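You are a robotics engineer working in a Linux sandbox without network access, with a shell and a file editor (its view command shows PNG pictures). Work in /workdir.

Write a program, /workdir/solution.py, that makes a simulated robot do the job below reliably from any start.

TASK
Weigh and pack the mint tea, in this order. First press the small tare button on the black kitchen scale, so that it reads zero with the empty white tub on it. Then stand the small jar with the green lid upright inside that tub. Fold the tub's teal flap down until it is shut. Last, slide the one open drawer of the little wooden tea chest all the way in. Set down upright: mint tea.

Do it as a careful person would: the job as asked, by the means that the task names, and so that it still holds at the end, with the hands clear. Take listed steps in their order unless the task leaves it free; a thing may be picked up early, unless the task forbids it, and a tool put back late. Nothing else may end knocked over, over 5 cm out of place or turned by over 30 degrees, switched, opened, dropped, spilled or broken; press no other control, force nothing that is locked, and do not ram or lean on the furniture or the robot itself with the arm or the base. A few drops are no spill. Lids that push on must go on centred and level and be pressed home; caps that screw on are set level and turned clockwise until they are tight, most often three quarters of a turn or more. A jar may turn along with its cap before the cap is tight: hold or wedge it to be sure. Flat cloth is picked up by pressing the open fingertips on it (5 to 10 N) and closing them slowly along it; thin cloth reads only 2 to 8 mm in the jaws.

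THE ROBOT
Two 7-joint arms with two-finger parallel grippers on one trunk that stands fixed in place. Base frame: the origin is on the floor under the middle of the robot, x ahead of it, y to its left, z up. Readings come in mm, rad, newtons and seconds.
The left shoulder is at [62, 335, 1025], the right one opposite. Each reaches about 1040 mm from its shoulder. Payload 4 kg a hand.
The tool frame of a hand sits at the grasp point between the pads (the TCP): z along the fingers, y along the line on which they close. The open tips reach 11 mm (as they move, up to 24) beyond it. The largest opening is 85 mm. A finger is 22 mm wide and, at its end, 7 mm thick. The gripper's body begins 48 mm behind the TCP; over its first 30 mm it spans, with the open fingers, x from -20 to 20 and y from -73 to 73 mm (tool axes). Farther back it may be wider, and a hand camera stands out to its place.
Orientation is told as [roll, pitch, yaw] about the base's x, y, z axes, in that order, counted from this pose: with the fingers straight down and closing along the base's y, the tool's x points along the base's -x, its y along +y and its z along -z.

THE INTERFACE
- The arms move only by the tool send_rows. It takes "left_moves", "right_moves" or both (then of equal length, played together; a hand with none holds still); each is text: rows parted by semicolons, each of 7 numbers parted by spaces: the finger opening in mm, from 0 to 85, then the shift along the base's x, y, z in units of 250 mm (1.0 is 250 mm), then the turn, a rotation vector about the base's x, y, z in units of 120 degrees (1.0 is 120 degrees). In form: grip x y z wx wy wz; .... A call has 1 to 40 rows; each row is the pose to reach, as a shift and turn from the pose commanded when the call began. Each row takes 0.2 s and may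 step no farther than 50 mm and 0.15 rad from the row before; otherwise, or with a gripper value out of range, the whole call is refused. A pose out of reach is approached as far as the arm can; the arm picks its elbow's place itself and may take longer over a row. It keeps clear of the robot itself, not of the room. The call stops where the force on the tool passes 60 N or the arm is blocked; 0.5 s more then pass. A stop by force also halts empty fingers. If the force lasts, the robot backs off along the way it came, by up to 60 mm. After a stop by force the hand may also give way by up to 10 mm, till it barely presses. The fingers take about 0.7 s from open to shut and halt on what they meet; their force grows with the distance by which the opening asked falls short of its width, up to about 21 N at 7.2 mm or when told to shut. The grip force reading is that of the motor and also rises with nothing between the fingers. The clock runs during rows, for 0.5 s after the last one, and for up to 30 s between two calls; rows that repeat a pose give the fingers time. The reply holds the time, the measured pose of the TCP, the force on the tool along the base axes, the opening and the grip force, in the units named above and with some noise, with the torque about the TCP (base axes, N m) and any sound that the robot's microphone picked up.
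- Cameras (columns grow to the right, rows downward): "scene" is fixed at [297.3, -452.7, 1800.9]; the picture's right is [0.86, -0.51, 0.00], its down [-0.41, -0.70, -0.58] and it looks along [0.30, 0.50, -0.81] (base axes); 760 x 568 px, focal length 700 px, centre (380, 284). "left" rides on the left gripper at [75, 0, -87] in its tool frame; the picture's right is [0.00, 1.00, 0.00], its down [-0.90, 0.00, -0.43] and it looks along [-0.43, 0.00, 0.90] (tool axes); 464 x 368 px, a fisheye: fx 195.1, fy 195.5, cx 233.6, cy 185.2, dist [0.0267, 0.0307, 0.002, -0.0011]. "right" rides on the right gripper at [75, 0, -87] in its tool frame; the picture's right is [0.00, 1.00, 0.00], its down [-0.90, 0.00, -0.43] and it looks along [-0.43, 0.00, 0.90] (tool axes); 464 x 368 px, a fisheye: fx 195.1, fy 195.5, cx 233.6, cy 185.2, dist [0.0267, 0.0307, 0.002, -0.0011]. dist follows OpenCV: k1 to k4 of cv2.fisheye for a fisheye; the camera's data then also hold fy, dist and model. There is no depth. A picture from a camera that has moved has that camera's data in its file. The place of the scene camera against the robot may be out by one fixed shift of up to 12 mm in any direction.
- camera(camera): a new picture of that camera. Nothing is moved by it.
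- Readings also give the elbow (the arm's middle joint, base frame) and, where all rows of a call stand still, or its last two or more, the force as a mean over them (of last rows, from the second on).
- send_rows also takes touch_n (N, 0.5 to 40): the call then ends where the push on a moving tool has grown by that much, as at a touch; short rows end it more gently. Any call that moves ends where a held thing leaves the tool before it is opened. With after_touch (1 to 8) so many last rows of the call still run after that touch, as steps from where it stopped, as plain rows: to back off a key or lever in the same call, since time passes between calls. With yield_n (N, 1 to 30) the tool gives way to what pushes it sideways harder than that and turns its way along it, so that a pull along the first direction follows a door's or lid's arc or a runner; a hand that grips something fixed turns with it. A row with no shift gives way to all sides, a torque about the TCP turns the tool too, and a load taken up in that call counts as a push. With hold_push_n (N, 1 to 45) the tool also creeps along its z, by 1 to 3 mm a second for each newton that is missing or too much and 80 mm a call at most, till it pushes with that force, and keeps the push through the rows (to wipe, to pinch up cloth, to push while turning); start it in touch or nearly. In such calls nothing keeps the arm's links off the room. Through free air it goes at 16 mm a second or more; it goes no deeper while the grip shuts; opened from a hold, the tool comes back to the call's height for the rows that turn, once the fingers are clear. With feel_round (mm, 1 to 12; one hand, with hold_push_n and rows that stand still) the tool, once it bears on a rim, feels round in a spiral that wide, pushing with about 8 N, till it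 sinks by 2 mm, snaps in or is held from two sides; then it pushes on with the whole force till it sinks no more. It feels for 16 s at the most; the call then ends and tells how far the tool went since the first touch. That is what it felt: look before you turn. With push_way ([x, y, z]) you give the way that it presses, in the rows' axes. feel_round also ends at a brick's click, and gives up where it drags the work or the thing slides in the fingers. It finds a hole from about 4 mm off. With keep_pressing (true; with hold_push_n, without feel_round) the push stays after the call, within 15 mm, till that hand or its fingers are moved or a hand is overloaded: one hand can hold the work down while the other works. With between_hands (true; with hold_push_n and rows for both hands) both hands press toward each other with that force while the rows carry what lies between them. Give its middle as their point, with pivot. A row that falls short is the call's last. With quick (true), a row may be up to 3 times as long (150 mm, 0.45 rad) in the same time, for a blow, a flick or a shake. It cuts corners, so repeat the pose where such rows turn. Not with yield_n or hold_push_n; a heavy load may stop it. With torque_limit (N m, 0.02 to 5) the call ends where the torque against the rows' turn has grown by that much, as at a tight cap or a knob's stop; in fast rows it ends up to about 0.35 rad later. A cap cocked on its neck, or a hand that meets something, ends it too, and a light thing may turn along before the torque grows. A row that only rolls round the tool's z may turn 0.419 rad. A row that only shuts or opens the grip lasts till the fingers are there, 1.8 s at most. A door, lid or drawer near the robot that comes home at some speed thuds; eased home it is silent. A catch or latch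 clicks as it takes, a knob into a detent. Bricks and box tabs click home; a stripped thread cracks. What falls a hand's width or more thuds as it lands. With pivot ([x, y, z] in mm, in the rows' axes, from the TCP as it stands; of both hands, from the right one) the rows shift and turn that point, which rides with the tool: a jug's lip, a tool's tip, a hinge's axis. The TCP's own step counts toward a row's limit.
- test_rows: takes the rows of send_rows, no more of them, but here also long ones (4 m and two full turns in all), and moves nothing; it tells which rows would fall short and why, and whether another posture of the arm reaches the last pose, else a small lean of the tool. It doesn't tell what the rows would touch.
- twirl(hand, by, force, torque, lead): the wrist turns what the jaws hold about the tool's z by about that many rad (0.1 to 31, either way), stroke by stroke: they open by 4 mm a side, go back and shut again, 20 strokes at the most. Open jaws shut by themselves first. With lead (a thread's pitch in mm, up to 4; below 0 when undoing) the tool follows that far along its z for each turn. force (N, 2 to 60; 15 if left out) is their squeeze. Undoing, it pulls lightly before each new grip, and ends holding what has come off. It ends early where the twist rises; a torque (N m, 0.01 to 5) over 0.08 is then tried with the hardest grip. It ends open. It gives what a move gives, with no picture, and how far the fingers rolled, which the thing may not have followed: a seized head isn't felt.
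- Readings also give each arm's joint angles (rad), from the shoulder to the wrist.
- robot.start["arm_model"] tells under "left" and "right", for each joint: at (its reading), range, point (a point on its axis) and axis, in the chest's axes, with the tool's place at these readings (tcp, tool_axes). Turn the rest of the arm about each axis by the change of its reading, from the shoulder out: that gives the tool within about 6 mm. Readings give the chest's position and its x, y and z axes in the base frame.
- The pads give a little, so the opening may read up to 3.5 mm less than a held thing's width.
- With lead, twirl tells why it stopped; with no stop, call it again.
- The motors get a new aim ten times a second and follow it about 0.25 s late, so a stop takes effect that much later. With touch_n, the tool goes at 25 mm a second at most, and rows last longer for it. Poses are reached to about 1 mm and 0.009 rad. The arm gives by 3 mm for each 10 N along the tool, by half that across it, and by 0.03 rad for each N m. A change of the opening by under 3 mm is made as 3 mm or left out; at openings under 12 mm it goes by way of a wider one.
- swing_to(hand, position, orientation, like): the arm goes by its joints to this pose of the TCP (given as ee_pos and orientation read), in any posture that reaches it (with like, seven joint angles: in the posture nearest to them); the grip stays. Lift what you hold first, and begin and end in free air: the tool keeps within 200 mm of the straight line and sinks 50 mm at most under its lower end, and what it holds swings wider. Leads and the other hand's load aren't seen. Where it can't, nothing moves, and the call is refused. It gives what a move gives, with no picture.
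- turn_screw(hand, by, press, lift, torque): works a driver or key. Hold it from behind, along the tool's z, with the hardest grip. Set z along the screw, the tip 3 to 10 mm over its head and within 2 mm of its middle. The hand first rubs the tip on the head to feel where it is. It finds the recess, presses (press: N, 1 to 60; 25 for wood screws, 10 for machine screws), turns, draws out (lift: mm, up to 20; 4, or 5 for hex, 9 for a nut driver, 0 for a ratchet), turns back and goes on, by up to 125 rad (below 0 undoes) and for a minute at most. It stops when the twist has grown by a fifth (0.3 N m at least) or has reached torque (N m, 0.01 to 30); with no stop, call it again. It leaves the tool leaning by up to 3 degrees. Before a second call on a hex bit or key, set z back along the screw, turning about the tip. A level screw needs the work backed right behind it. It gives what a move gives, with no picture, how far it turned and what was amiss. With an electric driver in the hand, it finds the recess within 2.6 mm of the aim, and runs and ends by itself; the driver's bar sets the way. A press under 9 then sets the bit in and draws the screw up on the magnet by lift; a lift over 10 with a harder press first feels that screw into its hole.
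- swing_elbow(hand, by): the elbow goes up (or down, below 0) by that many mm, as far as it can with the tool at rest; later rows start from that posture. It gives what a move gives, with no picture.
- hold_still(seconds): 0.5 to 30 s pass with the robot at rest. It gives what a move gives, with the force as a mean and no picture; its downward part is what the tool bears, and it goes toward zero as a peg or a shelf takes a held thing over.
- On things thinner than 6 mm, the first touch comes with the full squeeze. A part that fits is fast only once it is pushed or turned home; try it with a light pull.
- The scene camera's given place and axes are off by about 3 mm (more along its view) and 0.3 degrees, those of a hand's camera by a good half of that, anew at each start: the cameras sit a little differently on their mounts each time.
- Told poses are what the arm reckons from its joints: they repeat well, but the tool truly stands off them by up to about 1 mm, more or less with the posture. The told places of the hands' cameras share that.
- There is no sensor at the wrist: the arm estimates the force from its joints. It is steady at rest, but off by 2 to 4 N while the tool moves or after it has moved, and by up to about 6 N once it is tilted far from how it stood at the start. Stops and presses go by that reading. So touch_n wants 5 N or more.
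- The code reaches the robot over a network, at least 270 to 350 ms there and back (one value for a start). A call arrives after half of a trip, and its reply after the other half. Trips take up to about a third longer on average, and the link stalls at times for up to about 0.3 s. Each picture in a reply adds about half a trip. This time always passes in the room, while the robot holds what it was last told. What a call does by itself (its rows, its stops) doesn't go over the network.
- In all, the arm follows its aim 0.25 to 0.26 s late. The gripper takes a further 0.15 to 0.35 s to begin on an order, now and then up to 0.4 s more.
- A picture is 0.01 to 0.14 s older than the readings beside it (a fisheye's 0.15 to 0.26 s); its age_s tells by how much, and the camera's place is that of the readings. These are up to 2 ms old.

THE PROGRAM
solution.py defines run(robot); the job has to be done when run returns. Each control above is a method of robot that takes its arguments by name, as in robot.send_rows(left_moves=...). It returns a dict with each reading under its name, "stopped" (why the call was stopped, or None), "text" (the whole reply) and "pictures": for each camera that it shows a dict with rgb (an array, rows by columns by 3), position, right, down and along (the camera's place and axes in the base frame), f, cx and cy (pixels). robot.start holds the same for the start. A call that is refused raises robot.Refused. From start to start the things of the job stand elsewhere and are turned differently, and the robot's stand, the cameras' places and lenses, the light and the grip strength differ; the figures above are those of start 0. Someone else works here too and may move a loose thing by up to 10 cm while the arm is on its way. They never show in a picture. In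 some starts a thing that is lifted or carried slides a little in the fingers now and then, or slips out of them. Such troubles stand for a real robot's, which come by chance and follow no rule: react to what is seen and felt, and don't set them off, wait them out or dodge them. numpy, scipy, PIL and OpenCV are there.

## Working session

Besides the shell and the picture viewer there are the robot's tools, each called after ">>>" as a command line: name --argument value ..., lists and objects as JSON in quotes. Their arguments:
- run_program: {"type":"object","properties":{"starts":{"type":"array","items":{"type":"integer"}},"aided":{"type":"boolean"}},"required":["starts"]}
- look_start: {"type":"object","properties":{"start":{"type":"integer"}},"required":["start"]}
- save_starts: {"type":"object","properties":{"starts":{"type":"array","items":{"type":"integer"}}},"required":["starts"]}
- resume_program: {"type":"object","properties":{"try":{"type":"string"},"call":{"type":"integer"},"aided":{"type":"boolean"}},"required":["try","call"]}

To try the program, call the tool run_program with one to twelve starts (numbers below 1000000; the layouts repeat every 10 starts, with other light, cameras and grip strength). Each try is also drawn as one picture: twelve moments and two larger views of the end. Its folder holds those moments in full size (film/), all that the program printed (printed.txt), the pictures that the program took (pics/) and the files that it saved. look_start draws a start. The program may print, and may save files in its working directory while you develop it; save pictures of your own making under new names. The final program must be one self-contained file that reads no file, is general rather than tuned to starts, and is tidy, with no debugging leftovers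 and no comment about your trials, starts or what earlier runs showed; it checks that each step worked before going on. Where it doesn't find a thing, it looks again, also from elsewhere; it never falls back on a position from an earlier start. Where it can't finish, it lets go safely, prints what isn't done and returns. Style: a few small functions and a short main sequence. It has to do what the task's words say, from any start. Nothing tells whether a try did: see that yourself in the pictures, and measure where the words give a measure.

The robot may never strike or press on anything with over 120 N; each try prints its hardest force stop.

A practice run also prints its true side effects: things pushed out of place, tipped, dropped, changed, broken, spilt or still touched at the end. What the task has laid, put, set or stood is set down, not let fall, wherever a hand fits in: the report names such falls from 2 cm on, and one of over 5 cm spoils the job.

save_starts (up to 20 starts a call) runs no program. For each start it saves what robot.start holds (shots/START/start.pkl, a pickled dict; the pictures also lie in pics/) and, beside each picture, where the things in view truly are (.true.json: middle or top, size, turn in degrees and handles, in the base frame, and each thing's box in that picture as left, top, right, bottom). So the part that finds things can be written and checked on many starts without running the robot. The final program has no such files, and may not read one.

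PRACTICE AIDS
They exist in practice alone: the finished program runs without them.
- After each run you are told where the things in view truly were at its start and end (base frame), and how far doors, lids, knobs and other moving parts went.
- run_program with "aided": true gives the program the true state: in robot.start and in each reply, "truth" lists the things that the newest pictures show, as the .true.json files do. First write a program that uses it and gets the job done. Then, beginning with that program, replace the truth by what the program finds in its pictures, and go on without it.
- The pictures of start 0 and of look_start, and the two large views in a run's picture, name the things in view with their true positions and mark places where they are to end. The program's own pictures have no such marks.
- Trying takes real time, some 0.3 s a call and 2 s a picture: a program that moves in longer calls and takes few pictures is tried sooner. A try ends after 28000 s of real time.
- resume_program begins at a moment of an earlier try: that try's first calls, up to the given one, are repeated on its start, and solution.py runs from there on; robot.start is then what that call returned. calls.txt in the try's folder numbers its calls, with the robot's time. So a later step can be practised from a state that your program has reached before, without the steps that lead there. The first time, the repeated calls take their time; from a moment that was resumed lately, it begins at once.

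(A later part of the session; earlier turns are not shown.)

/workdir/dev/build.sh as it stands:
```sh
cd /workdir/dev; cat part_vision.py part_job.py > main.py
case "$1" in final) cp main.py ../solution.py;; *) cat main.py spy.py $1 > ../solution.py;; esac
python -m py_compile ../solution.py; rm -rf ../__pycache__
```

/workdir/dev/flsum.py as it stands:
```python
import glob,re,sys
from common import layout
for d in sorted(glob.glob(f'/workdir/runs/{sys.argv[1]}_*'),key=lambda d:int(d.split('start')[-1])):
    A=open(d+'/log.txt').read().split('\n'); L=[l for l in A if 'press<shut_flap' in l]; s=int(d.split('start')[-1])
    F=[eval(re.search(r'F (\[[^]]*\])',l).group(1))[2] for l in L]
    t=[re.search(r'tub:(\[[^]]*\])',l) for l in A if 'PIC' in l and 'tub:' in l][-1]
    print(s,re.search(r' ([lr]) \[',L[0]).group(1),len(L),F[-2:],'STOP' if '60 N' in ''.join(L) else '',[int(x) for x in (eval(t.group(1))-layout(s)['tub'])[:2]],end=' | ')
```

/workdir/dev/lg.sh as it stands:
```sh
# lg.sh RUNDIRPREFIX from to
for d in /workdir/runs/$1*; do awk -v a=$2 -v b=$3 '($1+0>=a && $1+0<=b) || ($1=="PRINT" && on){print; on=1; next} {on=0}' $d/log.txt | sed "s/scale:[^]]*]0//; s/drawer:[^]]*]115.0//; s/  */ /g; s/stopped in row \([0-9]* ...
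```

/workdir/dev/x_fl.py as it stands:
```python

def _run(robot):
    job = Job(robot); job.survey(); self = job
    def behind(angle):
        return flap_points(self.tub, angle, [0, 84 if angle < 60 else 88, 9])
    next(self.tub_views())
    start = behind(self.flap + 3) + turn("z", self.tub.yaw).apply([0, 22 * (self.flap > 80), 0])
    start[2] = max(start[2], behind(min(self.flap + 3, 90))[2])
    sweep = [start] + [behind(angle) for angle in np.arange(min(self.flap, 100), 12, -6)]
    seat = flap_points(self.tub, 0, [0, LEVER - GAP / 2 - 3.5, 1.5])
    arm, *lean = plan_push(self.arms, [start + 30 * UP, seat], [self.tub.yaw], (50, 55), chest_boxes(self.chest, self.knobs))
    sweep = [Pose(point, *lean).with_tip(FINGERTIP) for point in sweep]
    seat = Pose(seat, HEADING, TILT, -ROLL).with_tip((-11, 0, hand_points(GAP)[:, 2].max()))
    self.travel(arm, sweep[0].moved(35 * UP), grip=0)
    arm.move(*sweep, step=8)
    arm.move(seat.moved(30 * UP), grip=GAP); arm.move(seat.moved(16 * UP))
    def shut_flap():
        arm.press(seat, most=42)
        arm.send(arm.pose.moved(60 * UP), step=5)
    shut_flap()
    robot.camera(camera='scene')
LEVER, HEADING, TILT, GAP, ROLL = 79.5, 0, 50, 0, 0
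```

>>> run_program --starts '[21,29,34,102]' --aided true

```text
start 21: the program ran to its end; ended at 75 s after 30 calls; force stops 0; side effects: cotton tub was pushed out of place; picture: runs/028_start21/film.png
truly, at the start (base frame, mm): kitchen scale tare button middle [594.0, -127.0, 959.0], slid to -0.0 (shut 0.0, open 2.0); mint tea jar middle [766.0, 144.0, 966.0], turned 147.0 degrees; dummy keeper tub top [698.0, -72.0, 961.0], turned 0.0 degrees; dummy keeper lid middle [698.0, -14.0, 1071.0], turned to 105.0 degrees (shut 0.0, open 105.0); mint tea drawer middle [846.0, 50.0, 972.0], slid to 115.0 (shut 0.0, open 115.0)
truly, at the end (base frame, mm): kitchen scale tare button middle [594.0, -127.0, 959.0], slid to -0.0 (shut 0.0, open 2.0); mint tea jar middle [766.0, 144.0, 966.0], turned 147.0 degrees; dummy keeper tub top [736.0, -21.0, 961.0], turned 2.0 degrees; dummy keeper lid middle [737.0, -27.0, 1021.0], turned to -0.0 degrees (shut 0.0, open 105.0); mint tea drawer middle [848.0, 50.0, 972.0], slid to 112.8 (shut 0.0, open 115.0); kitchen scale middle [680.0, -72.0, 949.0], turned -90.0 degrees; dummy keeper tub middle [736.0, -21.0, 988.0], turned 2.0 degrees; used tea mug middle [900.0, -209.0, 986.0], turned -90.0 degrees; berry tea jar middle [950.0, -52.0, 1062.0], turned -85.0 degrees; berry tea drawer middle [961.0, -52.0, 1055.0], slid to 0.0 (shut 0.0, open 115.0); camomile tea jar middle [950.0, -52.0, 979.0], turned -88.0 degrees; camomile tea drawer middle [961.0, -52.0, 972.0], slid to 0.0 (shut 0.0, open 115.0); fennel tea jar middle [950.0, 50.0, 1062.0], turned -105.0 degrees; fennel tea drawer middle [961.0, 50.0, 1055.0], slid to 0.0 (shut 0.0, open 115.0); used beaker middle [900.0, -342.0,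 985.0], turned -90.0 degrees; pine tea chest middle [990.0, 50.0, 1027.0], turned -90.0 degrees
truly, parts that move: kitchen scale tare button slides from 0 (shut) to 2 (open) mm: -0 at the start, -0 to -0 on the way, -0 at the end; dummy keeper lid turns from 0 (shut) to 105 (open) degrees: 105 at the start, -0 to 105 on the way, -0 at the end; mint tea drawer slides from 0 (shut) to 115 (open) mm: 115 at the start, 112.8 to 115 on the way, 112.8 at the end; baby jar carousel turns from 0 (shut) to 360 (open) degrees: -0 at the start, -0 to -0 on the way, -0 at the end; berry tea drawer slides from 0 (shut) to 115 (open) mm: 0 at the start, 0 to 0 on the way, 0 at the end; fennel tea drawer slides from 0 (shut) to 115 (open) mm: 0 at the start, 0 to 0 on the way, 0 at the end; camomile tea drawer slides from 0 (shut) to 115 (open) mm: 0 at the start, 0 to 0 on the way, 0 at the end; alarm battery flap turns from 0 (shut) to 150 (open) degrees: 0 at the start, 0 to 0 on the way, 0 at the end

start 29: the program ran to its end; ended at 67 s after 29 calls; force stops 0; side effects: cotton tub was pushed out of place; picture: runs/028_start29/film.png
truly, at the start (base frame, mm): kitchen scale tare button middle [644.0, -162.0, 959.0], slid to -0.0 (shut 0.0, open 2.0); mint tea jar middle [561.0, 119.0, 966.0], turned 89.0 degrees; dummy keeper tub top [748.0, -107.0, 961.0], turned 0.0 degrees; dummy keeper lid middle [748.0, -49.0, 1071.0], turned to 105.0 degrees (shut 0.0, open 105.0); mint tea drawer middle [896.0, 50.0, 972.0], slid to 115.0 (shut 0.0, open 115.0)
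truly, at the end (base frame, mm): kitchen scale tare button middle [644.0, -162.0, 959.0], slid to -0.0 (shut 0.0, open 2.0); mint tea jar middle [561.0, 119.0, 966.0], turned 89.0 degrees; dummy keeper tub top [867.0, -89.0, 956.0], turned 40.0 degrees; dummy keeper lid middle [882.0, -94.0, 1015.0], turned to -0.0 degrees (shut 0.0, open 105.0); mint tea drawer middle [897.0, 50.0, 972.0], slid to 114.1 (shut 0.0, open 115.0); kitchen scale middle [730.0, -107.0, 949.0], turned -90.0 degrees; dummy keeper tub middle [872.0, -89.0, 982.0], turned 40.0 degrees; used tea mug middle [950.0, -244.0, 986.0], turned -90.0 degrees; berry tea jar middle [1000.0, -52.0, 1062.0], turned -85.0 degrees; berry tea drawer middle [1011.0, -52.0, 1055.0], slid to 0.0 (shut 0.0, open 115.0); camomile tea jar middle [1000.0, -52.0, 979.0], turned -88.0 degrees; camomile tea drawer middle [1011.0, -52.0, 972.0], slid to -0.0 (shut 0.0, open 115.0); fennel tea jar middle [1000.0, 50.0, 1062.0], turned -105.0 degrees; fennel tea drawer middle [1011.0, 50.0, 1055.0], slid to 0.0 (shut 0.0, open 115.0); berry tea jar middle [1062.0, -52.0, 1062.0], turned -99.0 degrees; used beaker middle [950.0, -377.0, 985.0], turned -90.0 degrees
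truly, parts that move: kitchen scale tare button slides from 0 (shut) to 2 (open) mm: -0 at the start, -0 to -0 on the way, -0 at the end; dummy keeper lid turns from 0 (shut) to 105 (open) degrees: 105 at the start, -0 to 105 on the way, -0 at the end; mint tea drawer slides from 0 (shut) to 115 (open) mm: 115 at the start, 114.1 to 115 on the way, 114.1 at the end; baby jar carousel turns from 0 (shut) to 360 (open) degrees: -0 at the start, -0 to -0 on the way, -0 at the end; berry tea drawer slides from 0 (shut) to 115 (open) mm: 0 at the start, 0 to 0 on the way, 0 at the end; fennel tea drawer slides from 0 (shut) to 115 (open) mm: 0 at the start, 0 to 0 on the way, 0 at the end; camomile tea drawer slides from 0 (shut) to 115 (open) mm: 0 at the start, 0 to 0 on the way, -0 at the end; alarm battery flap turns from 0 (shut) to 150 (open) degrees: 0 at the start, 0 to 0 on the way, 0 at the end

start 34: the program ran to its end; ended at 66 s after 28 calls; force stops 0; side effects: none; picture: runs/028_start34/film.png
truly, at the start (base frame, mm): kitchen scale tare button middle [594.0, -225.0, 959.0], slid to -0.0 (shut 0.0, open 2.0); mint tea jar middle [767.0, 48.0, 966.0], turned 138.0 degrees; dummy keeper tub top [698.0, -170.0, 961.0], turned 0.0 degrees; dummy keeper lid middle [698.0, -112.0, 1071.0], turned to 105.0 degrees (shut 0.0, open 105.0); mint tea drawer middle [846.0, 100.0, 972.0], slid to 115.0 (shut 0.0, open 115.0)
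truly, at the end (base frame, mm): kitchen scale tare button middle [594.0, -225.0, 959.0], slid to -0.0 (shut 0.0, open 2.0); mint tea jar middle [767.0, 48.0, 966.0], turned 138.0 degrees; dummy keeper tub top [700.0, -154.0, 961.0], turned 0.0 degrees; dummy keeper lid middle [700.0, -160.0, 1021.0], turned to -0.0 degrees (shut 0.0, open 105.0); mint tea drawer middle [846.0, 100.0, 972.0], slid to 115.0 (shut 0.0, open 115.0); dummy keeper tub middle [700.0, -154.0, 988.0], turned 0.0 degrees; kitchen scale middle [680.0, -170.0, 949.0], turned -90.0 degrees; used tea mug middle [900.0, -307.0, 986.0], turned -90.0 degrees; berry tea jar middle [950.0, -2.0, 1062.0], turned -85.0 degrees; used beaker middle [900.0, -440.0, 985.0], turned -90.0 degrees; berry tea drawer middle [961.0, -2.0, 1055.0], slid to 0.0 (shut 0.0, open 115.0); camomile tea jar middle [950.0, -2.0, 979.0], turned -88.0 degrees; camomile tea drawer middle [961.0, -2.0, 972.0], slid to 0.0 (shut 0.0, open 115.0); alarm battery flap middle [1044.0, -160.0, 1220.0], turned to 0.0 degrees (shut 0.0, open 150.0); fennel tea jar middle [950.0, 100.0, 1062.0], turned -105.0 degrees; fennel tea drawer middle [961.0, 100.0, 1055.0], slid to 0.0 (shut 0.0, open 115.0)
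truly, parts that move: kitchen scale tare button slides from 0 (shut) to 2 (open) mm: -0 at the start, -0 to -0 on the way, -0 at the end; dummy keeper lid turns from 0 (shut) to 105 (open) degrees: 105 at the start, -0 to 105 on the way, -0 at the end; mint tea drawer slides from 0 (shut) to 115 (open) mm: 115 at the start, 115 to 115 on the way, 115 at the end; baby jar carousel turns from 0 (shut) to 360 (open) degrees: -0 at the start, -0 to -0 on the way, -0 at the end; alarm battery flap turns from 0 (shut) to 150 (open) degrees: 0 at the start, 0 to 0 on the way, 0 at the end; berry tea drawer slides from 0 (shut) to 115 (open) mm: 0 at the start, 0 to 0 on the way, 0 at the end; fennel tea drawer slides from 0 (shut) to 115 (open) mm: 0 at the start, 0 to 0 on the way, 0 at the end; camomile tea drawer slides from 0 (shut) to 115 (open) mm: 0 at the start, 0 to 0 on the way, 0 at the end

start 102: the program ran to its end; ended at 73 s after 30 calls; force stops 1, the hardest at 60 N; side effects: none; picture: runs/028_start102/film.png
truly, at the start (base frame, mm): kitchen scale tare button middle [644.0, -9.0, 959.0], slid to -0.0 (shut 0.0, open 2.0); mint tea jar middle [571.0, 374.0, 966.0], turned 58.0 degrees; dummy keeper lid middle [748.0, 104.0, 1071.0], turned to 105.0 degrees (shut 0.0, open 105.0); mint tea drawer middle [896.0, 150.0, 972.0], slid to 115.0 (shut 0.0, open 115.0)
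truly, at the end (base frame, mm): kitchen scale tare button middle [644.0, -9.0, 959.0], slid to -0.0 (shut 0.0, open 2.0); mint tea jar middle [571.0, 374.0, 966.0], turned 58.0 degrees; dummy keeper tub top [755.0, 41.0, 961.0], turned -1.0 degrees; dummy keeper lid middle [755.0, 35.0, 1021.0], turned to -0.0 degrees (shut 0.0, open 105.0); mint tea drawer middle [896.0, 150.0, 972.0], slid to 115.0 (shut 0.0, open 115.0); dummy keeper tub middle [755.0, 41.0, 988.0], turned -1.0 degrees; kitchen scale middle [730.0, 46.0, 949.0], turned -90.0 degrees; used tea mug middle [950.0, -91.0, 986.0], turned -90.0 degrees; berry tea jar middle [1000.0, 48.0, 1062.0], turned -85.0 degrees; berry tea drawer middle [1011.0, 48.0, 1055.0], slid to 0.0 (shut 0.0, open 115.0); camomile tea jar middle [1000.0, 48.0, 979.0], turned -88.0 degrees; fennel tea jar middle [1000.0, 150.0, 1062.0], turned -105.0 degrees; camomile tea drawer middle [1011.0, 48.0, 972.0], slid to 0.0 (shut 0.0, open 115.0); fennel tea drawer middle [1011.0, 150.0, 1055.0], slid to 0.0 (shut 0.0, open 115.0); used beaker middle [950.0, -224.0, 985.0], turned -90.0 degrees; pine tea chest middle [1040.0, 150.0, 1027.0], turned -90.0 degrees
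truly, parts that move: kitchen scale tare button slides from 0 (shut) to 2 (open) mm: -0 at the start, -0 to -0 on the way, -0 at the end; dummy keeper lid turns from 0 (shut) to 105 (open) degrees: 105 at the start, -0 to 105 on the way, -0 at the end; mint tea drawer slides from 0 (shut) to 115 (open) mm: 115 at the start, 115 to 115 on the way, 115 at the end; baby jar carousel turns from 0 (shut) to 360 (open) degrees: -0 at the start, -0 to -0 on the way, -0 at the end; berry tea drawer slides from 0 (shut) to 115 (open) mm: 0 at the start, 0 to 0 on the way, 0 at the end; fennel tea drawer slides from 0 (shut) to 115 (open) mm: 0 at the start, 0 to 0 on the way, 0 at the end; camomile tea drawer slides from 0 (shut) to 115 (open) mm: 0 at the start, 0 to 0 on the way, 0 at the end; rooibos tea drawer slides from 0 (shut) to 115 (open) mm: 0 at the start, 0 to 0 on the way, 0 at the end
```

```bash
cd /workdir/dev; python flsum.py 028
```

```text
21 l 11 [18.8, -5.6]  [38, 51] | 29 r 11 [18.0, 1.0]  [124, 18] | 34 r 10 [20.3, 17.3]  [2, 16] | 102 l 11 [19.5, 2.8] STOP [7, -5] | 
```

```bash
cd /workdir/dev; sed -i 's/^LEVER, HEADING.*/LEVER, HEADING, TILT, GAP, ROLL = 91.5, 0, 50, 0, 0/' x_fl.py; bash build.sh x_fl.py
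```

```text
(no output)
```

>>> run_program --starts '[21,29,34,102]' --aided true

```text
start 21: the program ran to its end; ended at 74 s after 30 calls; force stops 0; side effects: none; picture: runs/029_start21/film.png
truly, at the start (base frame, mm): kitchen scale tare button middle [594.0, -127.0, 959.0], slid to -0.0 (shut 0.0, open 2.0); mint tea jar middle [766.0, 144.0, 966.0], turned 147.0 degrees; dummy keeper tub top [698.0, -72.0, 961.0], turned 0.0 degrees; dummy keeper lid middle [698.0, -14.0, 1071.0], turned to 105.0 degrees (shut 0.0, open 105.0); mint tea drawer middle [846.0, 50.0, 972.0], slid to 115.0 (shut 0.0, open 115.0)
truly, at the end (base frame, mm): kitchen scale tare button middle [594.0, -127.0, 959.0], slid to -0.0 (shut 0.0, open 2.0); mint tea jar middle [766.0, 144.0, 966.0], turned 147.0 degrees; dummy keeper tub top [697.0, -70.0, 961.0], turned 0.0 degrees; dummy keeper lid middle [697.0, -76.0, 1021.0], turned to -0.0 degrees (shut 0.0, open 105.0); mint tea drawer middle [846.0, 50.0, 972.0], slid to 115.0 (shut 0.0, open 115.0); dummy keeper tub middle [697.0, -70.0, 988.0], turned 0.0 degrees; kitchen scale middle [680.0, -72.0, 949.0], turned -90.0 degrees; used tea mug middle [900.0, -209.0, 986.0], turned -90.0 degrees; berry tea jar middle [950.0, -52.0, 1062.0], turned -85.0 degrees; berry tea drawer middle [961.0, -52.0, 1055.0], slid to 0.0 (shut 0.0, open 115.0); camomile tea jar middle [950.0, -52.0, 979.0], turned -88.0 degrees; camomile tea drawer middle [961.0, -52.0, 972.0], slid to 0.0 (shut 0.0, open 115.0); fennel tea jar middle [950.0, 50.0, 1062.0], turned -105.0 degrees; fennel tea drawer middle [961.0, 50.0, 1055.0], slid to 0.0 (shut 0.0, open 115.0); used beaker middle [900.0, -342.0, 985.0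], turned -90.0 degrees; pine tea chest middle [990.0, 50.0, 1027.0], turned -90.0 degrees
truly, parts that move: kitchen scale tare button slides from 0 (shut) to 2 (open) mm: -0 at the start, -0 to -0 on the way, -0 at the end; dummy keeper lid turns from 0 (shut) to 105 (open) degrees: 105 at the start, -0 to 105 on the way, -0 at the end; mint tea drawer slides from 0 (shut) to 115 (open) mm: 115 at the start, 115 to 115 on the way, 115 at the end; baby jar carousel turns from 0 (shut) to 360 (open) degrees: -0 at the start, -0 to -0 on the way, -0 at the end; berry tea drawer slides from 0 (shut) to 115 (open) mm: 0 at the start, 0 to 0 on the way, 0 at the end; fennel tea drawer slides from 0 (shut) to 115 (open) mm: 0 at the start, 0 to 0 on the way, 0 at the end; camomile tea drawer slides from 0 (shut) to 115 (open) mm: 0 at the start, 0 to 0 on the way, 0 at the end; alarm battery flap turns from 0 (shut) to 150 (open) degrees: 0 at the start, 0 to 0 on the way, 0 at the end

start 29: the program ran to its end; ended at 66 s after 28 calls; force stops 0; side effects: none; picture: runs/029_start29/film.png
truly, at the start (base frame, mm): kitchen scale tare button middle [644.0, -162.0, 959.0], slid to -0.0 (shut 0.0, open 2.0); mint tea jar middle [561.0, 119.0, 966.0], turned 89.0 degrees; dummy keeper tub top [748.0, -107.0, 961.0], turned 0.0 degrees; dummy keeper lid middle [748.0, -49.0, 1071.0], turned to 105.0 degrees (shut 0.0, open 105.0); mint tea drawer middle [896.0, 50.0, 972.0], slid to 115.0 (shut 0.0, open 115.0)
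truly, at the end (base frame, mm): kitchen scale tare button middle [644.0, -162.0, 959.0], slid to -0.0 (shut 0.0, open 2.0); mint tea jar middle [561.0, 119.0, 966.0], turned 89.0 degrees; dummy keeper tub top [751.0, -104.0, 961.0], turned -3.0 degrees; dummy keeper lid middle [751.0, -110.0, 1021.0], turned to -0.0 degrees (shut 0.0, open 105.0); mint tea drawer middle [896.0, 50.0, 972.0], slid to 115.0 (shut 0.0, open 115.0); dummy keeper tub middle [751.0, -104.0, 988.0], turned -3.0 degrees; kitchen scale middle [730.0, -107.0, 949.0], turned -90.0 degrees; used tea mug middle [950.0, -244.0, 986.0], turned -90.0 degrees; berry tea jar middle [1000.0, -52.0, 1062.0], turned -85.0 degrees; berry tea drawer middle [1011.0, -52.0, 1055.0], slid to 0.0 (shut 0.0, open 115.0); camomile tea jar middle [1000.0, -52.0, 979.0], turned -88.0 degrees; camomile tea drawer middle [1011.0, -52.0, 972.0], slid to 0.0 (shut 0.0, open 115.0); used beaker middle [950.0, -377.0, 985.0], turned -90.0 degrees; fennel tea jar middle [1000.0, 50.0, 1062.0], turned -105.0 degrees; berry tea jar middle [1062.0, -52.0, 1062.0], turned -99.0 degrees; fennel tea drawer middle [1011.0, 50.0, 1055.0], slid to 0.0 (shut 0.0, open 115.0)
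truly, parts that move: kitchen scale tare button slides from 0 (shut) to 2 (open) mm: -0 at the start, -0 to -0 on the way, -0 at the end; dummy keeper lid turns from 0 (shut) to 105 (open) degrees: 105 at the start, -0 to 105 on the way, -0 at the end; mint tea drawer slides from 0 (shut) to 115 (open) mm: 115 at the start, 115 to 115 on the way, 115 at the end; baby jar carousel turns from 0 (shut) to 360 (open) degrees: -0 at the start, -0 to -0 on the way, -0 at the end; berry tea drawer slides from 0 (shut) to 115 (open) mm: 0 at the start, 0 to 0 on the way, 0 at the end; fennel tea drawer slides from 0 (shut) to 115 (open) mm: 0 at the start, 0 to 0 on the way, 0 at the end; camomile tea drawer slides from 0 (shut) to 115 (open) mm: 0 at the start, 0 to 0 on the way, 0 at the end; alarm battery flap turns from 0 (shut) to 150 (open) degrees: 0 at the start, 0 to 0 on the way, 0 at the end

start 34: the program ran to its end; ended at 66 s after 28 calls; force stops 0; side effects: none; picture: runs/029_start34/film.png
truly, at the start (base frame, mm): kitchen scale tare button middle [594.0, -225.0, 959.0], slid to -0.0 (shut 0.0, open 2.0); mint tea jar middle [767.0, 48.0, 966.0], turned 138.0 degrees; dummy keeper tub top [698.0, -170.0, 961.0], turned 0.0 degrees; dummy keeper lid middle [698.0, -112.0, 1071.0], turned to 105.0 degrees (shut 0.0, open 105.0); mint tea drawer middle [846.0, 100.0, 972.0], slid to 115.0 (shut 0.0, open 115.0)
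truly, at the end (base frame, mm): kitchen scale tare button middle [594.0, -225.0, 959.0], slid to -0.0 (shut 0.0, open 2.0); mint tea jar middle [767.0, 48.0, 966.0], turned 138.0 degrees; dummy keeper tub top [702.0, -167.0, 961.0], turned 0.0 degrees; dummy keeper lid middle [702.0, -173.0, 1021.0], turned to -0.0 degrees (shut 0.0, open 105.0); mint tea drawer middle [846.0, 100.0, 972.0], slid to 115.0 (shut 0.0, open 115.0); dummy keeper tub middle [702.0, -167.0, 988.0], turned 0.0 degrees; kitchen scale middle [680.0, -170.0, 949.0], turned -90.0 degrees; used tea mug middle [900.0, -307.0, 986.0], turned -90.0 degrees; used beaker middle [900.0, -440.0, 985.0], turned -90.0 degrees; berry tea jar middle [950.0, -2.0, 1062.0], turned -85.0 degrees; berry tea drawer middle [961.0, -2.0, 1055.0], slid to 0.0 (shut 0.0, open 115.0); camomile tea jar middle [950.0, -2.0, 979.0], turned -88.0 degrees; camomile tea drawer middle [961.0, -2.0, 972.0], slid to 0.0 (shut 0.0, open 115.0); alarm battery flap middle [1044.0, -160.0, 1220.0], turned to 0.0 degrees (shut 0.0, open 150.0); fennel tea jar middle [950.0, 100.0, 1062.0], turned -105.0 degrees; fennel tea drawer middle [961.0, 100.0, 1055.0], slid to 0.0 (shut 0.0, open 115.0)
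truly, parts that move: kitchen scale tare button slides from 0 (shut) to 2 (open) mm: -0 at the start, -0 to -0 on the way, -0 at the end; dummy keeper lid turns from 0 (shut) to 105 (open) degrees: 105 at the start, -0 to 105 on the way, -0 at the end; mint tea drawer slides from 0 (shut) to 115 (open) mm: 115 at the start, 115 to 115 on the way, 115 at the end; baby jar carousel turns from 0 (shut) to 360 (open) degrees: -0 at the start, -0 to -0 on the way, -0 at the end; alarm battery flap turns from 0 (shut) to 150 (open) degrees: 0 at the start, 0 to 0 on the way, 0 at the end; berry tea drawer slides from 0 (shut) to 115 (open) mm: 0 at the start, 0 to 0 on the way, 0 at the end; fennel tea drawer slides from 0 (shut) to 115 (open) mm: 0 at the start, 0 to 0 on the way, 0 at the end; camomile tea drawer slides from 0 (shut) to 115 (open) mm: 0 at the start, 0 to 0 on the way, 0 at the end

start 102: the program ran to its end; ended at 72 s after 29 calls; force stops 0; side effects: none; picture: runs/029_start102/film.png
truly, at the start (base frame, mm): kitchen scale tare button middle [644.0, -9.0, 959.0], slid to -0.0 (shut 0.0, open 2.0); mint tea jar middle [571.0, 374.0, 966.0], turned 58.0 degrees; dummy keeper lid middle [748.0, 104.0, 1071.0], turned to 105.0 degrees (shut 0.0, open 105.0); mint tea drawer middle [896.0, 150.0, 972.0], slid to 115.0 (shut 0.0, open 115.0)
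truly, at the end (base frame, mm): kitchen scale tare button middle [644.0, -9.0, 959.0], slid to -0.0 (shut 0.0, open 2.0); mint tea jar middle [571.0, 374.0, 966.0], turned 58.0 degrees; dummy keeper tub top [749.0, 48.0, 961.0], turned -1.0 degrees; dummy keeper lid middle [749.0, 42.0, 1021.0], turned to -0.0 degrees (shut 0.0, open 105.0); mint tea drawer middle [896.0, 150.0, 972.0], slid to 115.0 (shut 0.0, open 115.0); dummy keeper tub middle [749.0, 48.0, 988.0], turned -1.0 degrees; kitchen scale middle [730.0, 46.0, 949.0], turned -90.0 degrees; used tea mug middle [950.0, -91.0, 986.0], turned -90.0 degrees; berry tea jar middle [1000.0, 48.0, 1062.0], turned -85.0 degrees; berry tea drawer middle [1011.0, 48.0, 1055.0], slid to 0.0 (shut 0.0, open 115.0); camomile tea jar middle [1000.0, 48.0, 979.0], turned -88.0 degrees; fennel tea jar middle [1000.0, 150.0, 1062.0], turned -105.0 degrees; camomile tea drawer middle [1011.0, 48.0, 972.0], slid to 0.0 (shut 0.0, open 115.0); fennel tea drawer middle [1011.0, 150.0, 1055.0], slid to 0.0 (shut 0.0, open 115.0); used beaker middle [950.0, -224.0, 985.0], turned -90.0 degrees; pine tea chest middle [1040.0, 150.0, 1027.0], turned -90.0 degrees
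truly, parts that move: kitchen scale tare button slides from 0 (shut) to 2 (open) mm: -0 at the start, -0 to -0 on the way, -0 at the end; dummy keeper lid turns from 0 (shut) to 105 (open) degrees: 105 at the start, -0 to 105 on the way, -0 at the end; mint tea drawer slides from 0 (shut) to 115 (open) mm: 115 at the start, 115 to 115 on the way, 115 at the end; baby jar carousel turns from 0 (shut) to 360 (open) degrees: -0 at the start, -0 to -0 on the way, -0 at the end; berry tea drawer slides from 0 (shut) to 115 (open) mm: 0 at the start, 0 to 0 on the way, 0 at the end; fennel tea drawer slides from 0 (shut) to 115 (open) mm: 0 at the start, 0 to 0 on the way, 0 at the end; camomile tea drawer slides from 0 (shut) to 115 (open) mm: 0 at the start, 0 to 0 on the way, 0 at the end; rooibos tea drawer slides from 0 (shut) to 115 (open) mm: 0 at the start, 0 to 0 on the way, 0 at the end
```

```bash
cd /workdir/dev; python flsum.py 029; echo; bash lg.sh 029_start29 17 50 120 | cut -d' ' -f1,5-
```

```text
21 l 11 [18.5, 17.6]  [-1, 2] | 29 r 10 [15.6, 15.2]  [3, 3] | 34 r 10 [18.3, 14.7]  [4, 3] | 102 l 10 [17.4, 16.8]  [1, 2] | 
17 [736.3,-149.2,1051.3] h0 t50 F [-0.2,-0.2,2.2] M 0.1 g 0.0 ["touch10] q [0.6,0.5,0.3
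18 [736.3,-149.3,1051.0] h0 t50 F [0.3,1.2,4.7] M -0.03 g 0.0 q [0.6,0.5,0.3,1.6,0.5,0.3,-0.
19 [736.3,-149.5,1050.8] h0 t50 F [-0.6,0.9,4.6] M -0.01 g 0.0 q [0.6,0.5,0.3,1.6,0.5,0.3,-0
20 [736.2,-149.6,1050.6] h0 t50 F [-1.3,0.7,6.8] M 0.04 g 0.0 q [0.6,0.5,0.3,1.6,0.5,0.3,-0.
21 [736.3,-149.4,1050.3] h0 t50 F [-1.3,0.6,8.4] M 0.02 g 0.0 q [0.6,0.5,0.3,1.6,0.5,0.3,-0.
22 [736.6,-149.5,1050.1] h-0 t51 F [-1.8,0.6,10.3] M 0.03 g 0.0 q [0.6,0.5,0.3,1.6,0.5,0.3,-
23 [736.8,-149.5,1050.0] h-0 t51 F [-2.1,0.0,11.6] M 0.01 g 0.0 q [0.6,0.5,0.3,1.6,0.5,0.3,-
24 [737.2,-149.4,1049.5] h-0 t51 F [-2.6,-0.2,13.8] M 0.02 g 0.0 q [0.6,0.5,0.3,1.6,0.5,0.3,
25 [737.2,-149.4,1049.3] h-0 t51 F [-1.9,-0.2,15.6] M 0.01 g 0.0 q [0.6,0.5,0.4,1.6,0.5,0.3,
26 [737.6,-150.5,1046.2] h-0 t51 F [-1.4,-0.2,15.2] M -0.11 g 0.0 ['heard: click'] q [0.6,0.
27 [736.2,-150.2,1092.3] h0 t50 F [-0.6,-1.6,-0.2] M 0.04 g 0.0 q [0.5,0.4,0.2,1.5,0.5,0.4,-0.7]
28 _run jar:[561,119,966]0 lid:[751,-110,1021]-0.0 tub:[751,-104,988]0
```

```bash
cd /workdir/dev; sed -i 's/^LEVER, HEADING.*/LEVER, HEADING, TILT, GAP, ROLL = 95.5, 0, 50, 0, 0/' x_fl.py; bash build.sh x_fl.py
```

```text
(no output)
```

>>> run_program --starts '[21,29,102]' --aided true

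```text
start 21: the program ran to its end; ended at 75 s after 30 calls; force stops 0; side effects: cotton tub was pushed out of place; picture: runs/030_start21/film.png
truly, at the start (base frame, mm): kitchen scale tare button middle [594.0, -127.0, 959.0], slid to -0.0 (shut 0.0, open 2.0); mint tea jar middle [766.0, 144.0, 966.0], turned 147.0 degrees; dummy keeper tub top [698.0, -72.0, 961.0], turned 0.0 degrees; dummy keeper lid middle [698.0, -14.0, 1071.0], turned to 105.0 degrees (shut 0.0, open 105.0); mint tea drawer middle [846.0, 50.0, 972.0], slid to 115.0 (shut 0.0, open 115.0)
truly, at the end (base frame, mm): kitchen scale tare button middle [594.0, -127.0, 959.0], slid to -0.0 (shut 0.0, open 2.0); mint tea jar middle [766.0, 144.0, 966.0], turned 147.0 degrees; dummy keeper tub top [679.0, -21.0, 961.0], turned 11.0 degrees; dummy keeper lid middle [680.0, -27.0, 1021.0], turned to -0.0 degrees (shut 0.0, open 105.0); mint tea drawer middle [846.0, 50.0, 972.0], slid to 115.0 (shut 0.0, open 115.0); kitchen scale middle [680.0, -72.0, 949.0], turned -90.0 degrees; dummy keeper tub middle [679.0, -21.0, 988.0], turned 11.0 degrees; used tea mug middle [900.0, -209.0, 986.0], turned -90.0 degrees; berry tea jar middle [950.0, -52.0, 1062.0], turned -85.0 degrees; berry tea drawer middle [961.0, -52.0, 1055.0], slid to 0.0 (shut 0.0, open 115.0); camomile tea jar middle [950.0, -52.0, 979.0], turned -88.0 degrees; camomile tea drawer middle [961.0, -52.0, 972.0], slid to 0.0 (shut 0.0, open 115.0); fennel tea jar middle [950.0, 50.0, 1062.0], turned -105.0 degrees; fennel tea drawer middle [961.0, 50.0, 1055.0], slid to 0.0 (shut 0.0, open 115.0); used beaker middle [900.0, -342.0, 985.0], turned -90.0 degrees; pine tea chest middle [990.0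, 50.0, 1027.0], turned -90.0 degrees
truly, parts that move: kitchen scale tare button slides from 0 (shut) to 2 (open) mm: -0 at the start, -0 to -0 on the way, -0 at the end; dummy keeper lid turns from 0 (shut) to 105 (open) degrees: 105 at the start, 0 to 105 on the way, -0 at the end; mint tea drawer slides from 0 (shut) to 115 (open) mm: 115 at the start, 115 to 115 on the way, 115 at the end; baby jar carousel turns from 0 (shut) to 360 (open) degrees: -0 at the start, -0 to -0 on the way, -0 at the end; berry tea drawer slides from 0 (shut) to 115 (open) mm: 0 at the start, 0 to 0 on the way, 0 at the end; fennel tea drawer slides from 0 (shut) to 115 (open) mm: 0 at the start, 0 to 0 on the way, 0 at the end; camomile tea drawer slides from 0 (shut) to 115 (open) mm: 0 at the start, 0 to 0 on the way, 0 at the end; alarm battery flap turns from 0 (shut) to 150 (open) degrees: 0 at the start, 0 to 0 on the way, 0 at the end

start 29: the program ran to its end; ended at 65 s after 27 calls; force stops 0; side effects: none; picture: runs/030_start29/film.png
truly, at the start (base frame, mm): kitchen scale tare button middle [644.0, -162.0, 959.0], slid to -0.0 (shut 0.0, open 2.0); mint tea jar middle [561.0, 119.0, 966.0], turned 89.0 degrees; dummy keeper tub top [748.0, -107.0, 961.0], turned 0.0 degrees; dummy keeper lid middle [748.0, -49.0, 1071.0], turned to 105.0 degrees (shut 0.0, open 105.0); mint tea drawer middle [896.0, 50.0, 972.0], slid to 115.0 (shut 0.0, open 115.0)
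truly, at the end (base frame, mm): kitchen scale tare button middle [644.0, -162.0, 959.0], slid to -0.0 (shut 0.0, open 2.0); mint tea jar middle [561.0, 119.0, 966.0], turned 89.0 degrees; dummy keeper tub top [758.0, -69.0, 961.0], turned -11.0 degrees; dummy keeper lid middle [757.0, -75.0, 1021.0], turned to -0.0 degrees (shut 0.0, open 105.0); mint tea drawer middle [896.0, 50.0, 972.0], slid to 115.0 (shut 0.0, open 115.0); dummy keeper tub middle [758.0, -69.0, 988.0], turned -11.0 degrees; kitchen scale middle [730.0, -107.0, 949.0], turned -90.0 degrees; used tea mug middle [950.0, -244.0, 986.0], turned -90.0 degrees; berry tea jar middle [1000.0, -52.0, 1062.0], turned -85.0 degrees; berry tea drawer middle [1011.0, -52.0, 1055.0], slid to 0.0 (shut 0.0, open 115.0); camomile tea jar middle [1000.0, -52.0, 979.0], turned -88.0 degrees; camomile tea drawer middle [1011.0, -52.0, 972.0], slid to 0.0 (shut 0.0, open 115.0); used beaker middle [950.0, -377.0, 985.0], turned -90.0 degrees; fennel tea jar middle [1000.0, 50.0, 1062.0], turned -105.0 degrees; berry tea jar middle [1062.0, -52.0, 1062.0], turned -99.0 degrees; fennel tea drawer middle [1011.0, 50.0, 1055.0], slid to 0.0 (shut 0.0, open 115.0)
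truly, parts that move: kitchen scale tare button slides from 0 (shut) to 2 (open) mm: -0 at the start, -0 to -0 on the way, -0 at the end; dummy keeper lid turns from 0 (shut) to 105 (open) degrees: 105 at the start, -0 to 105 on the way, -0 at the end; mint tea drawer slides from 0 (shut) to 115 (open) mm: 115 at the start, 115 to 115 on the way, 115 at the end; baby jar carousel turns from 0 (shut) to 360 (open) degrees: -0 at the start, -0 to -0 on the way, -0 at the end; berry tea drawer slides from 0 (shut) to 115 (open) mm: 0 at the start, 0 to 0 on the way, 0 at the end; fennel tea drawer slides from 0 (shut) to 115 (open) mm: 0 at the start, 0 to 0 on the way, 0 at the end; camomile tea drawer slides from 0 (shut) to 115 (open) mm: 0 at the start, 0 to 0 on the way, 0 at the end; alarm battery flap turns from 0 (shut) to 150 (open) degrees: 0 at the start, 0 to 0 on the way, 0 at the end

start 102: the program ran to its end; ended at 71 s after 29 calls; force stops 0; side effects: cotton tub tipped; cotton tub was pushed out of place; picture: runs/030_start102/film.png
truly, at the start (base frame, mm): kitchen scale tare button middle [644.0, -9.0, 959.0], slid to -0.0 (shut 0.0, open 2.0); mint tea jar middle [571.0, 374.0, 966.0], turned 58.0 degrees; dummy keeper lid middle [748.0, 104.0, 1071.0], turned to 105.0 degrees (shut 0.0, open 105.0); mint tea drawer middle [896.0, 150.0, 972.0], slid to 115.0 (shut 0.0, open 115.0)
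truly, at the end (base frame, mm): kitchen scale tare button middle [644.0, -9.0, 959.0], slid to -0.0 (shut 0.0, open 2.0); mint tea jar middle [571.0, 374.0, 966.0], turned 58.0 degrees; dummy keeper tub top [773.0, 171.0, 993.0], turned -92.0 degrees; dummy keeper lid middle [712.0, 174.0, 999.0], turned to 0.0 degrees (shut 0.0, open 105.0); mint tea drawer middle [903.0, 150.0, 972.0], slid to 107.8 (shut 0.0, open 115.0); kitchen scale middle [730.0, 46.0, 949.0], turned -90.0 degrees; dummy keeper tub middle [746.0, 173.0, 998.0], turned -92.0 degrees; used tea mug middle [950.0, -91.0, 986.0], turned -90.0 degrees; berry tea jar middle [1000.0, 48.0, 1062.0], turned -85.0 degrees; berry tea drawer middle [1011.0, 48.0, 1055.0], slid to 0.0 (shut 0.0, open 115.0); camomile tea jar middle [1000.0, 48.0, 979.0], turned -88.0 degrees; camomile tea drawer middle [1011.0, 48.0, 972.0], slid to 0.0 (shut 0.0, open 115.0); fennel tea jar middle [1000.0, 150.0, 1062.0], turned -105.0 degrees; fennel tea drawer middle [1011.0, 150.0, 1055.0], slid to 0.0 (shut 0.0, open 115.0); used beaker middle [950.0, -224.0, 985.0], turned -90.0 degrees; pine tea chest middle [1040.0, 150.0, 1027.0], turned -90.0 degrees
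truly, parts that move: kitchen scale tare button slides from 0 (shut) to 2 (open) mm: -0 at the start, -0 to -0 on the way, -0 at the end; dummy keeper lid turns from 0 (shut) to 105 (open) degrees: 105 at the start, 0 to 105 on the way, 0 at the end; mint tea drawer slides from 0 (shut) to 115 (open) mm: 115 at the start, 107.8 to 115 on the way, 107.8 at the end; baby jar carousel turns from 0 (shut) to 360 (open) degrees: -0 at the start, -0 to -0 on the way, -0 at the end; berry tea drawer slides from 0 (shut) to 115 (open) mm: 0 at the start, 0 to 0 on the way, 0 at the end; fennel tea drawer slides from 0 (shut) to 115 (open) mm: 0 at the start, 0 to 0 on the way, 0 at the end; camomile tea drawer slides from 0 (shut) to 115 (open) mm: 0 at the start, 0 to 0 on the way, 0 at the end; rooibos tea drawer slides from 0 (shut) to 115 (open) mm: 0 at the start, 0 to 0 on the way, 0 at the end
```

```bash
cd /workdir/dev; python flsum.py 030; echo; bash lg.sh 030_start29 17 50 120 | cut -d' ' -f1,5-
```

```text
21 l 11 [17.2, 0.5]  [-19, 51] | 29 r 9 [13.1, -4.4]  [10, 38] | 102 l 10 [15.8, -3.3]  [-2, 127] | 
17 [736.9,-152.9,1051.6] h-0 t50 F [-0.3,-0.3,1.2] M 0.19 g 0.0 ["touch10] q [0.6,0.5,0
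18 [736.3,-153.0,1050.9] h-0 t50 F [-0.8,-0.1,3.6] M 0.2 g 0.0 q [0.6,0.5,0.3,1.6,0.5,0.3,-0
19 [736.3,-152.8,1050.7] h-0 t50 F [-1.0,-0.5,4.6] M 0.2 g 0.0 q [0.6,0.5,0.3,1.6,0.5,0.3,-0
20 [736.4,-152.8,1050.4] h-0 t50 F [-1.8,-0.7,6.5] M 0.19 g 0.0 q [0.6,0.5,0.3,1.6,0.5,0.3,-
21 [736.6,-152.9,1050.1] h-0 t51 F [-2.1,-0.6,8.6] M 0.19 g 0.0 q [0.6,0.5,0.3,1.6,0.5,0.3,-
22 [736.9,-152.9,1049.7] h-0 t51 F [-2.7,-1.1,10.8] M 0.18 g 0.0 q [0.6,0.5,0.3,1.6,0.5,0.3,
23 [737.0,-152.8,1049.6] h-0 t51 F [-1.6,-1.0,11.3] M 0.18 g 0.0 q [0.6,0.5,0.4,1.6,0.5,0.3,
24 [736.8,-152.9,1049.4] h-0 t51 F [-2.3,-1.3,13.1] M 0.18 g 0.0 q [0.6,0.5,0.4,1.6,0.5,0.3,
25 [735.0,-153.4,1029.3] h0 t50 F [-1.2,0.1,-4.4] M -0.03 g 0.0 ['heard: click'] q [0.6,0.5,
26 [736.2,-153.8,1094.1] h0 t50 F [-0.4,0.2,-1.0] M 0.04 g 0.0 q [0.5,0.4,0.2,1.5,0.4,0.4,-0.7]
27 _run jar:[561,119,966]0 lid:[757,-75,1021]-0.0 tub:[758,-69,988]0
```

```bash
cd /workdir/dev; sed -i 's/^LEVER, HEADING.*/LEVER, HEADING, TILT, GAP, ROLL = 93, 0, 50, 30, 0/' x_fl.py; bash build.sh x_fl.py
```

```text
(no output)
```

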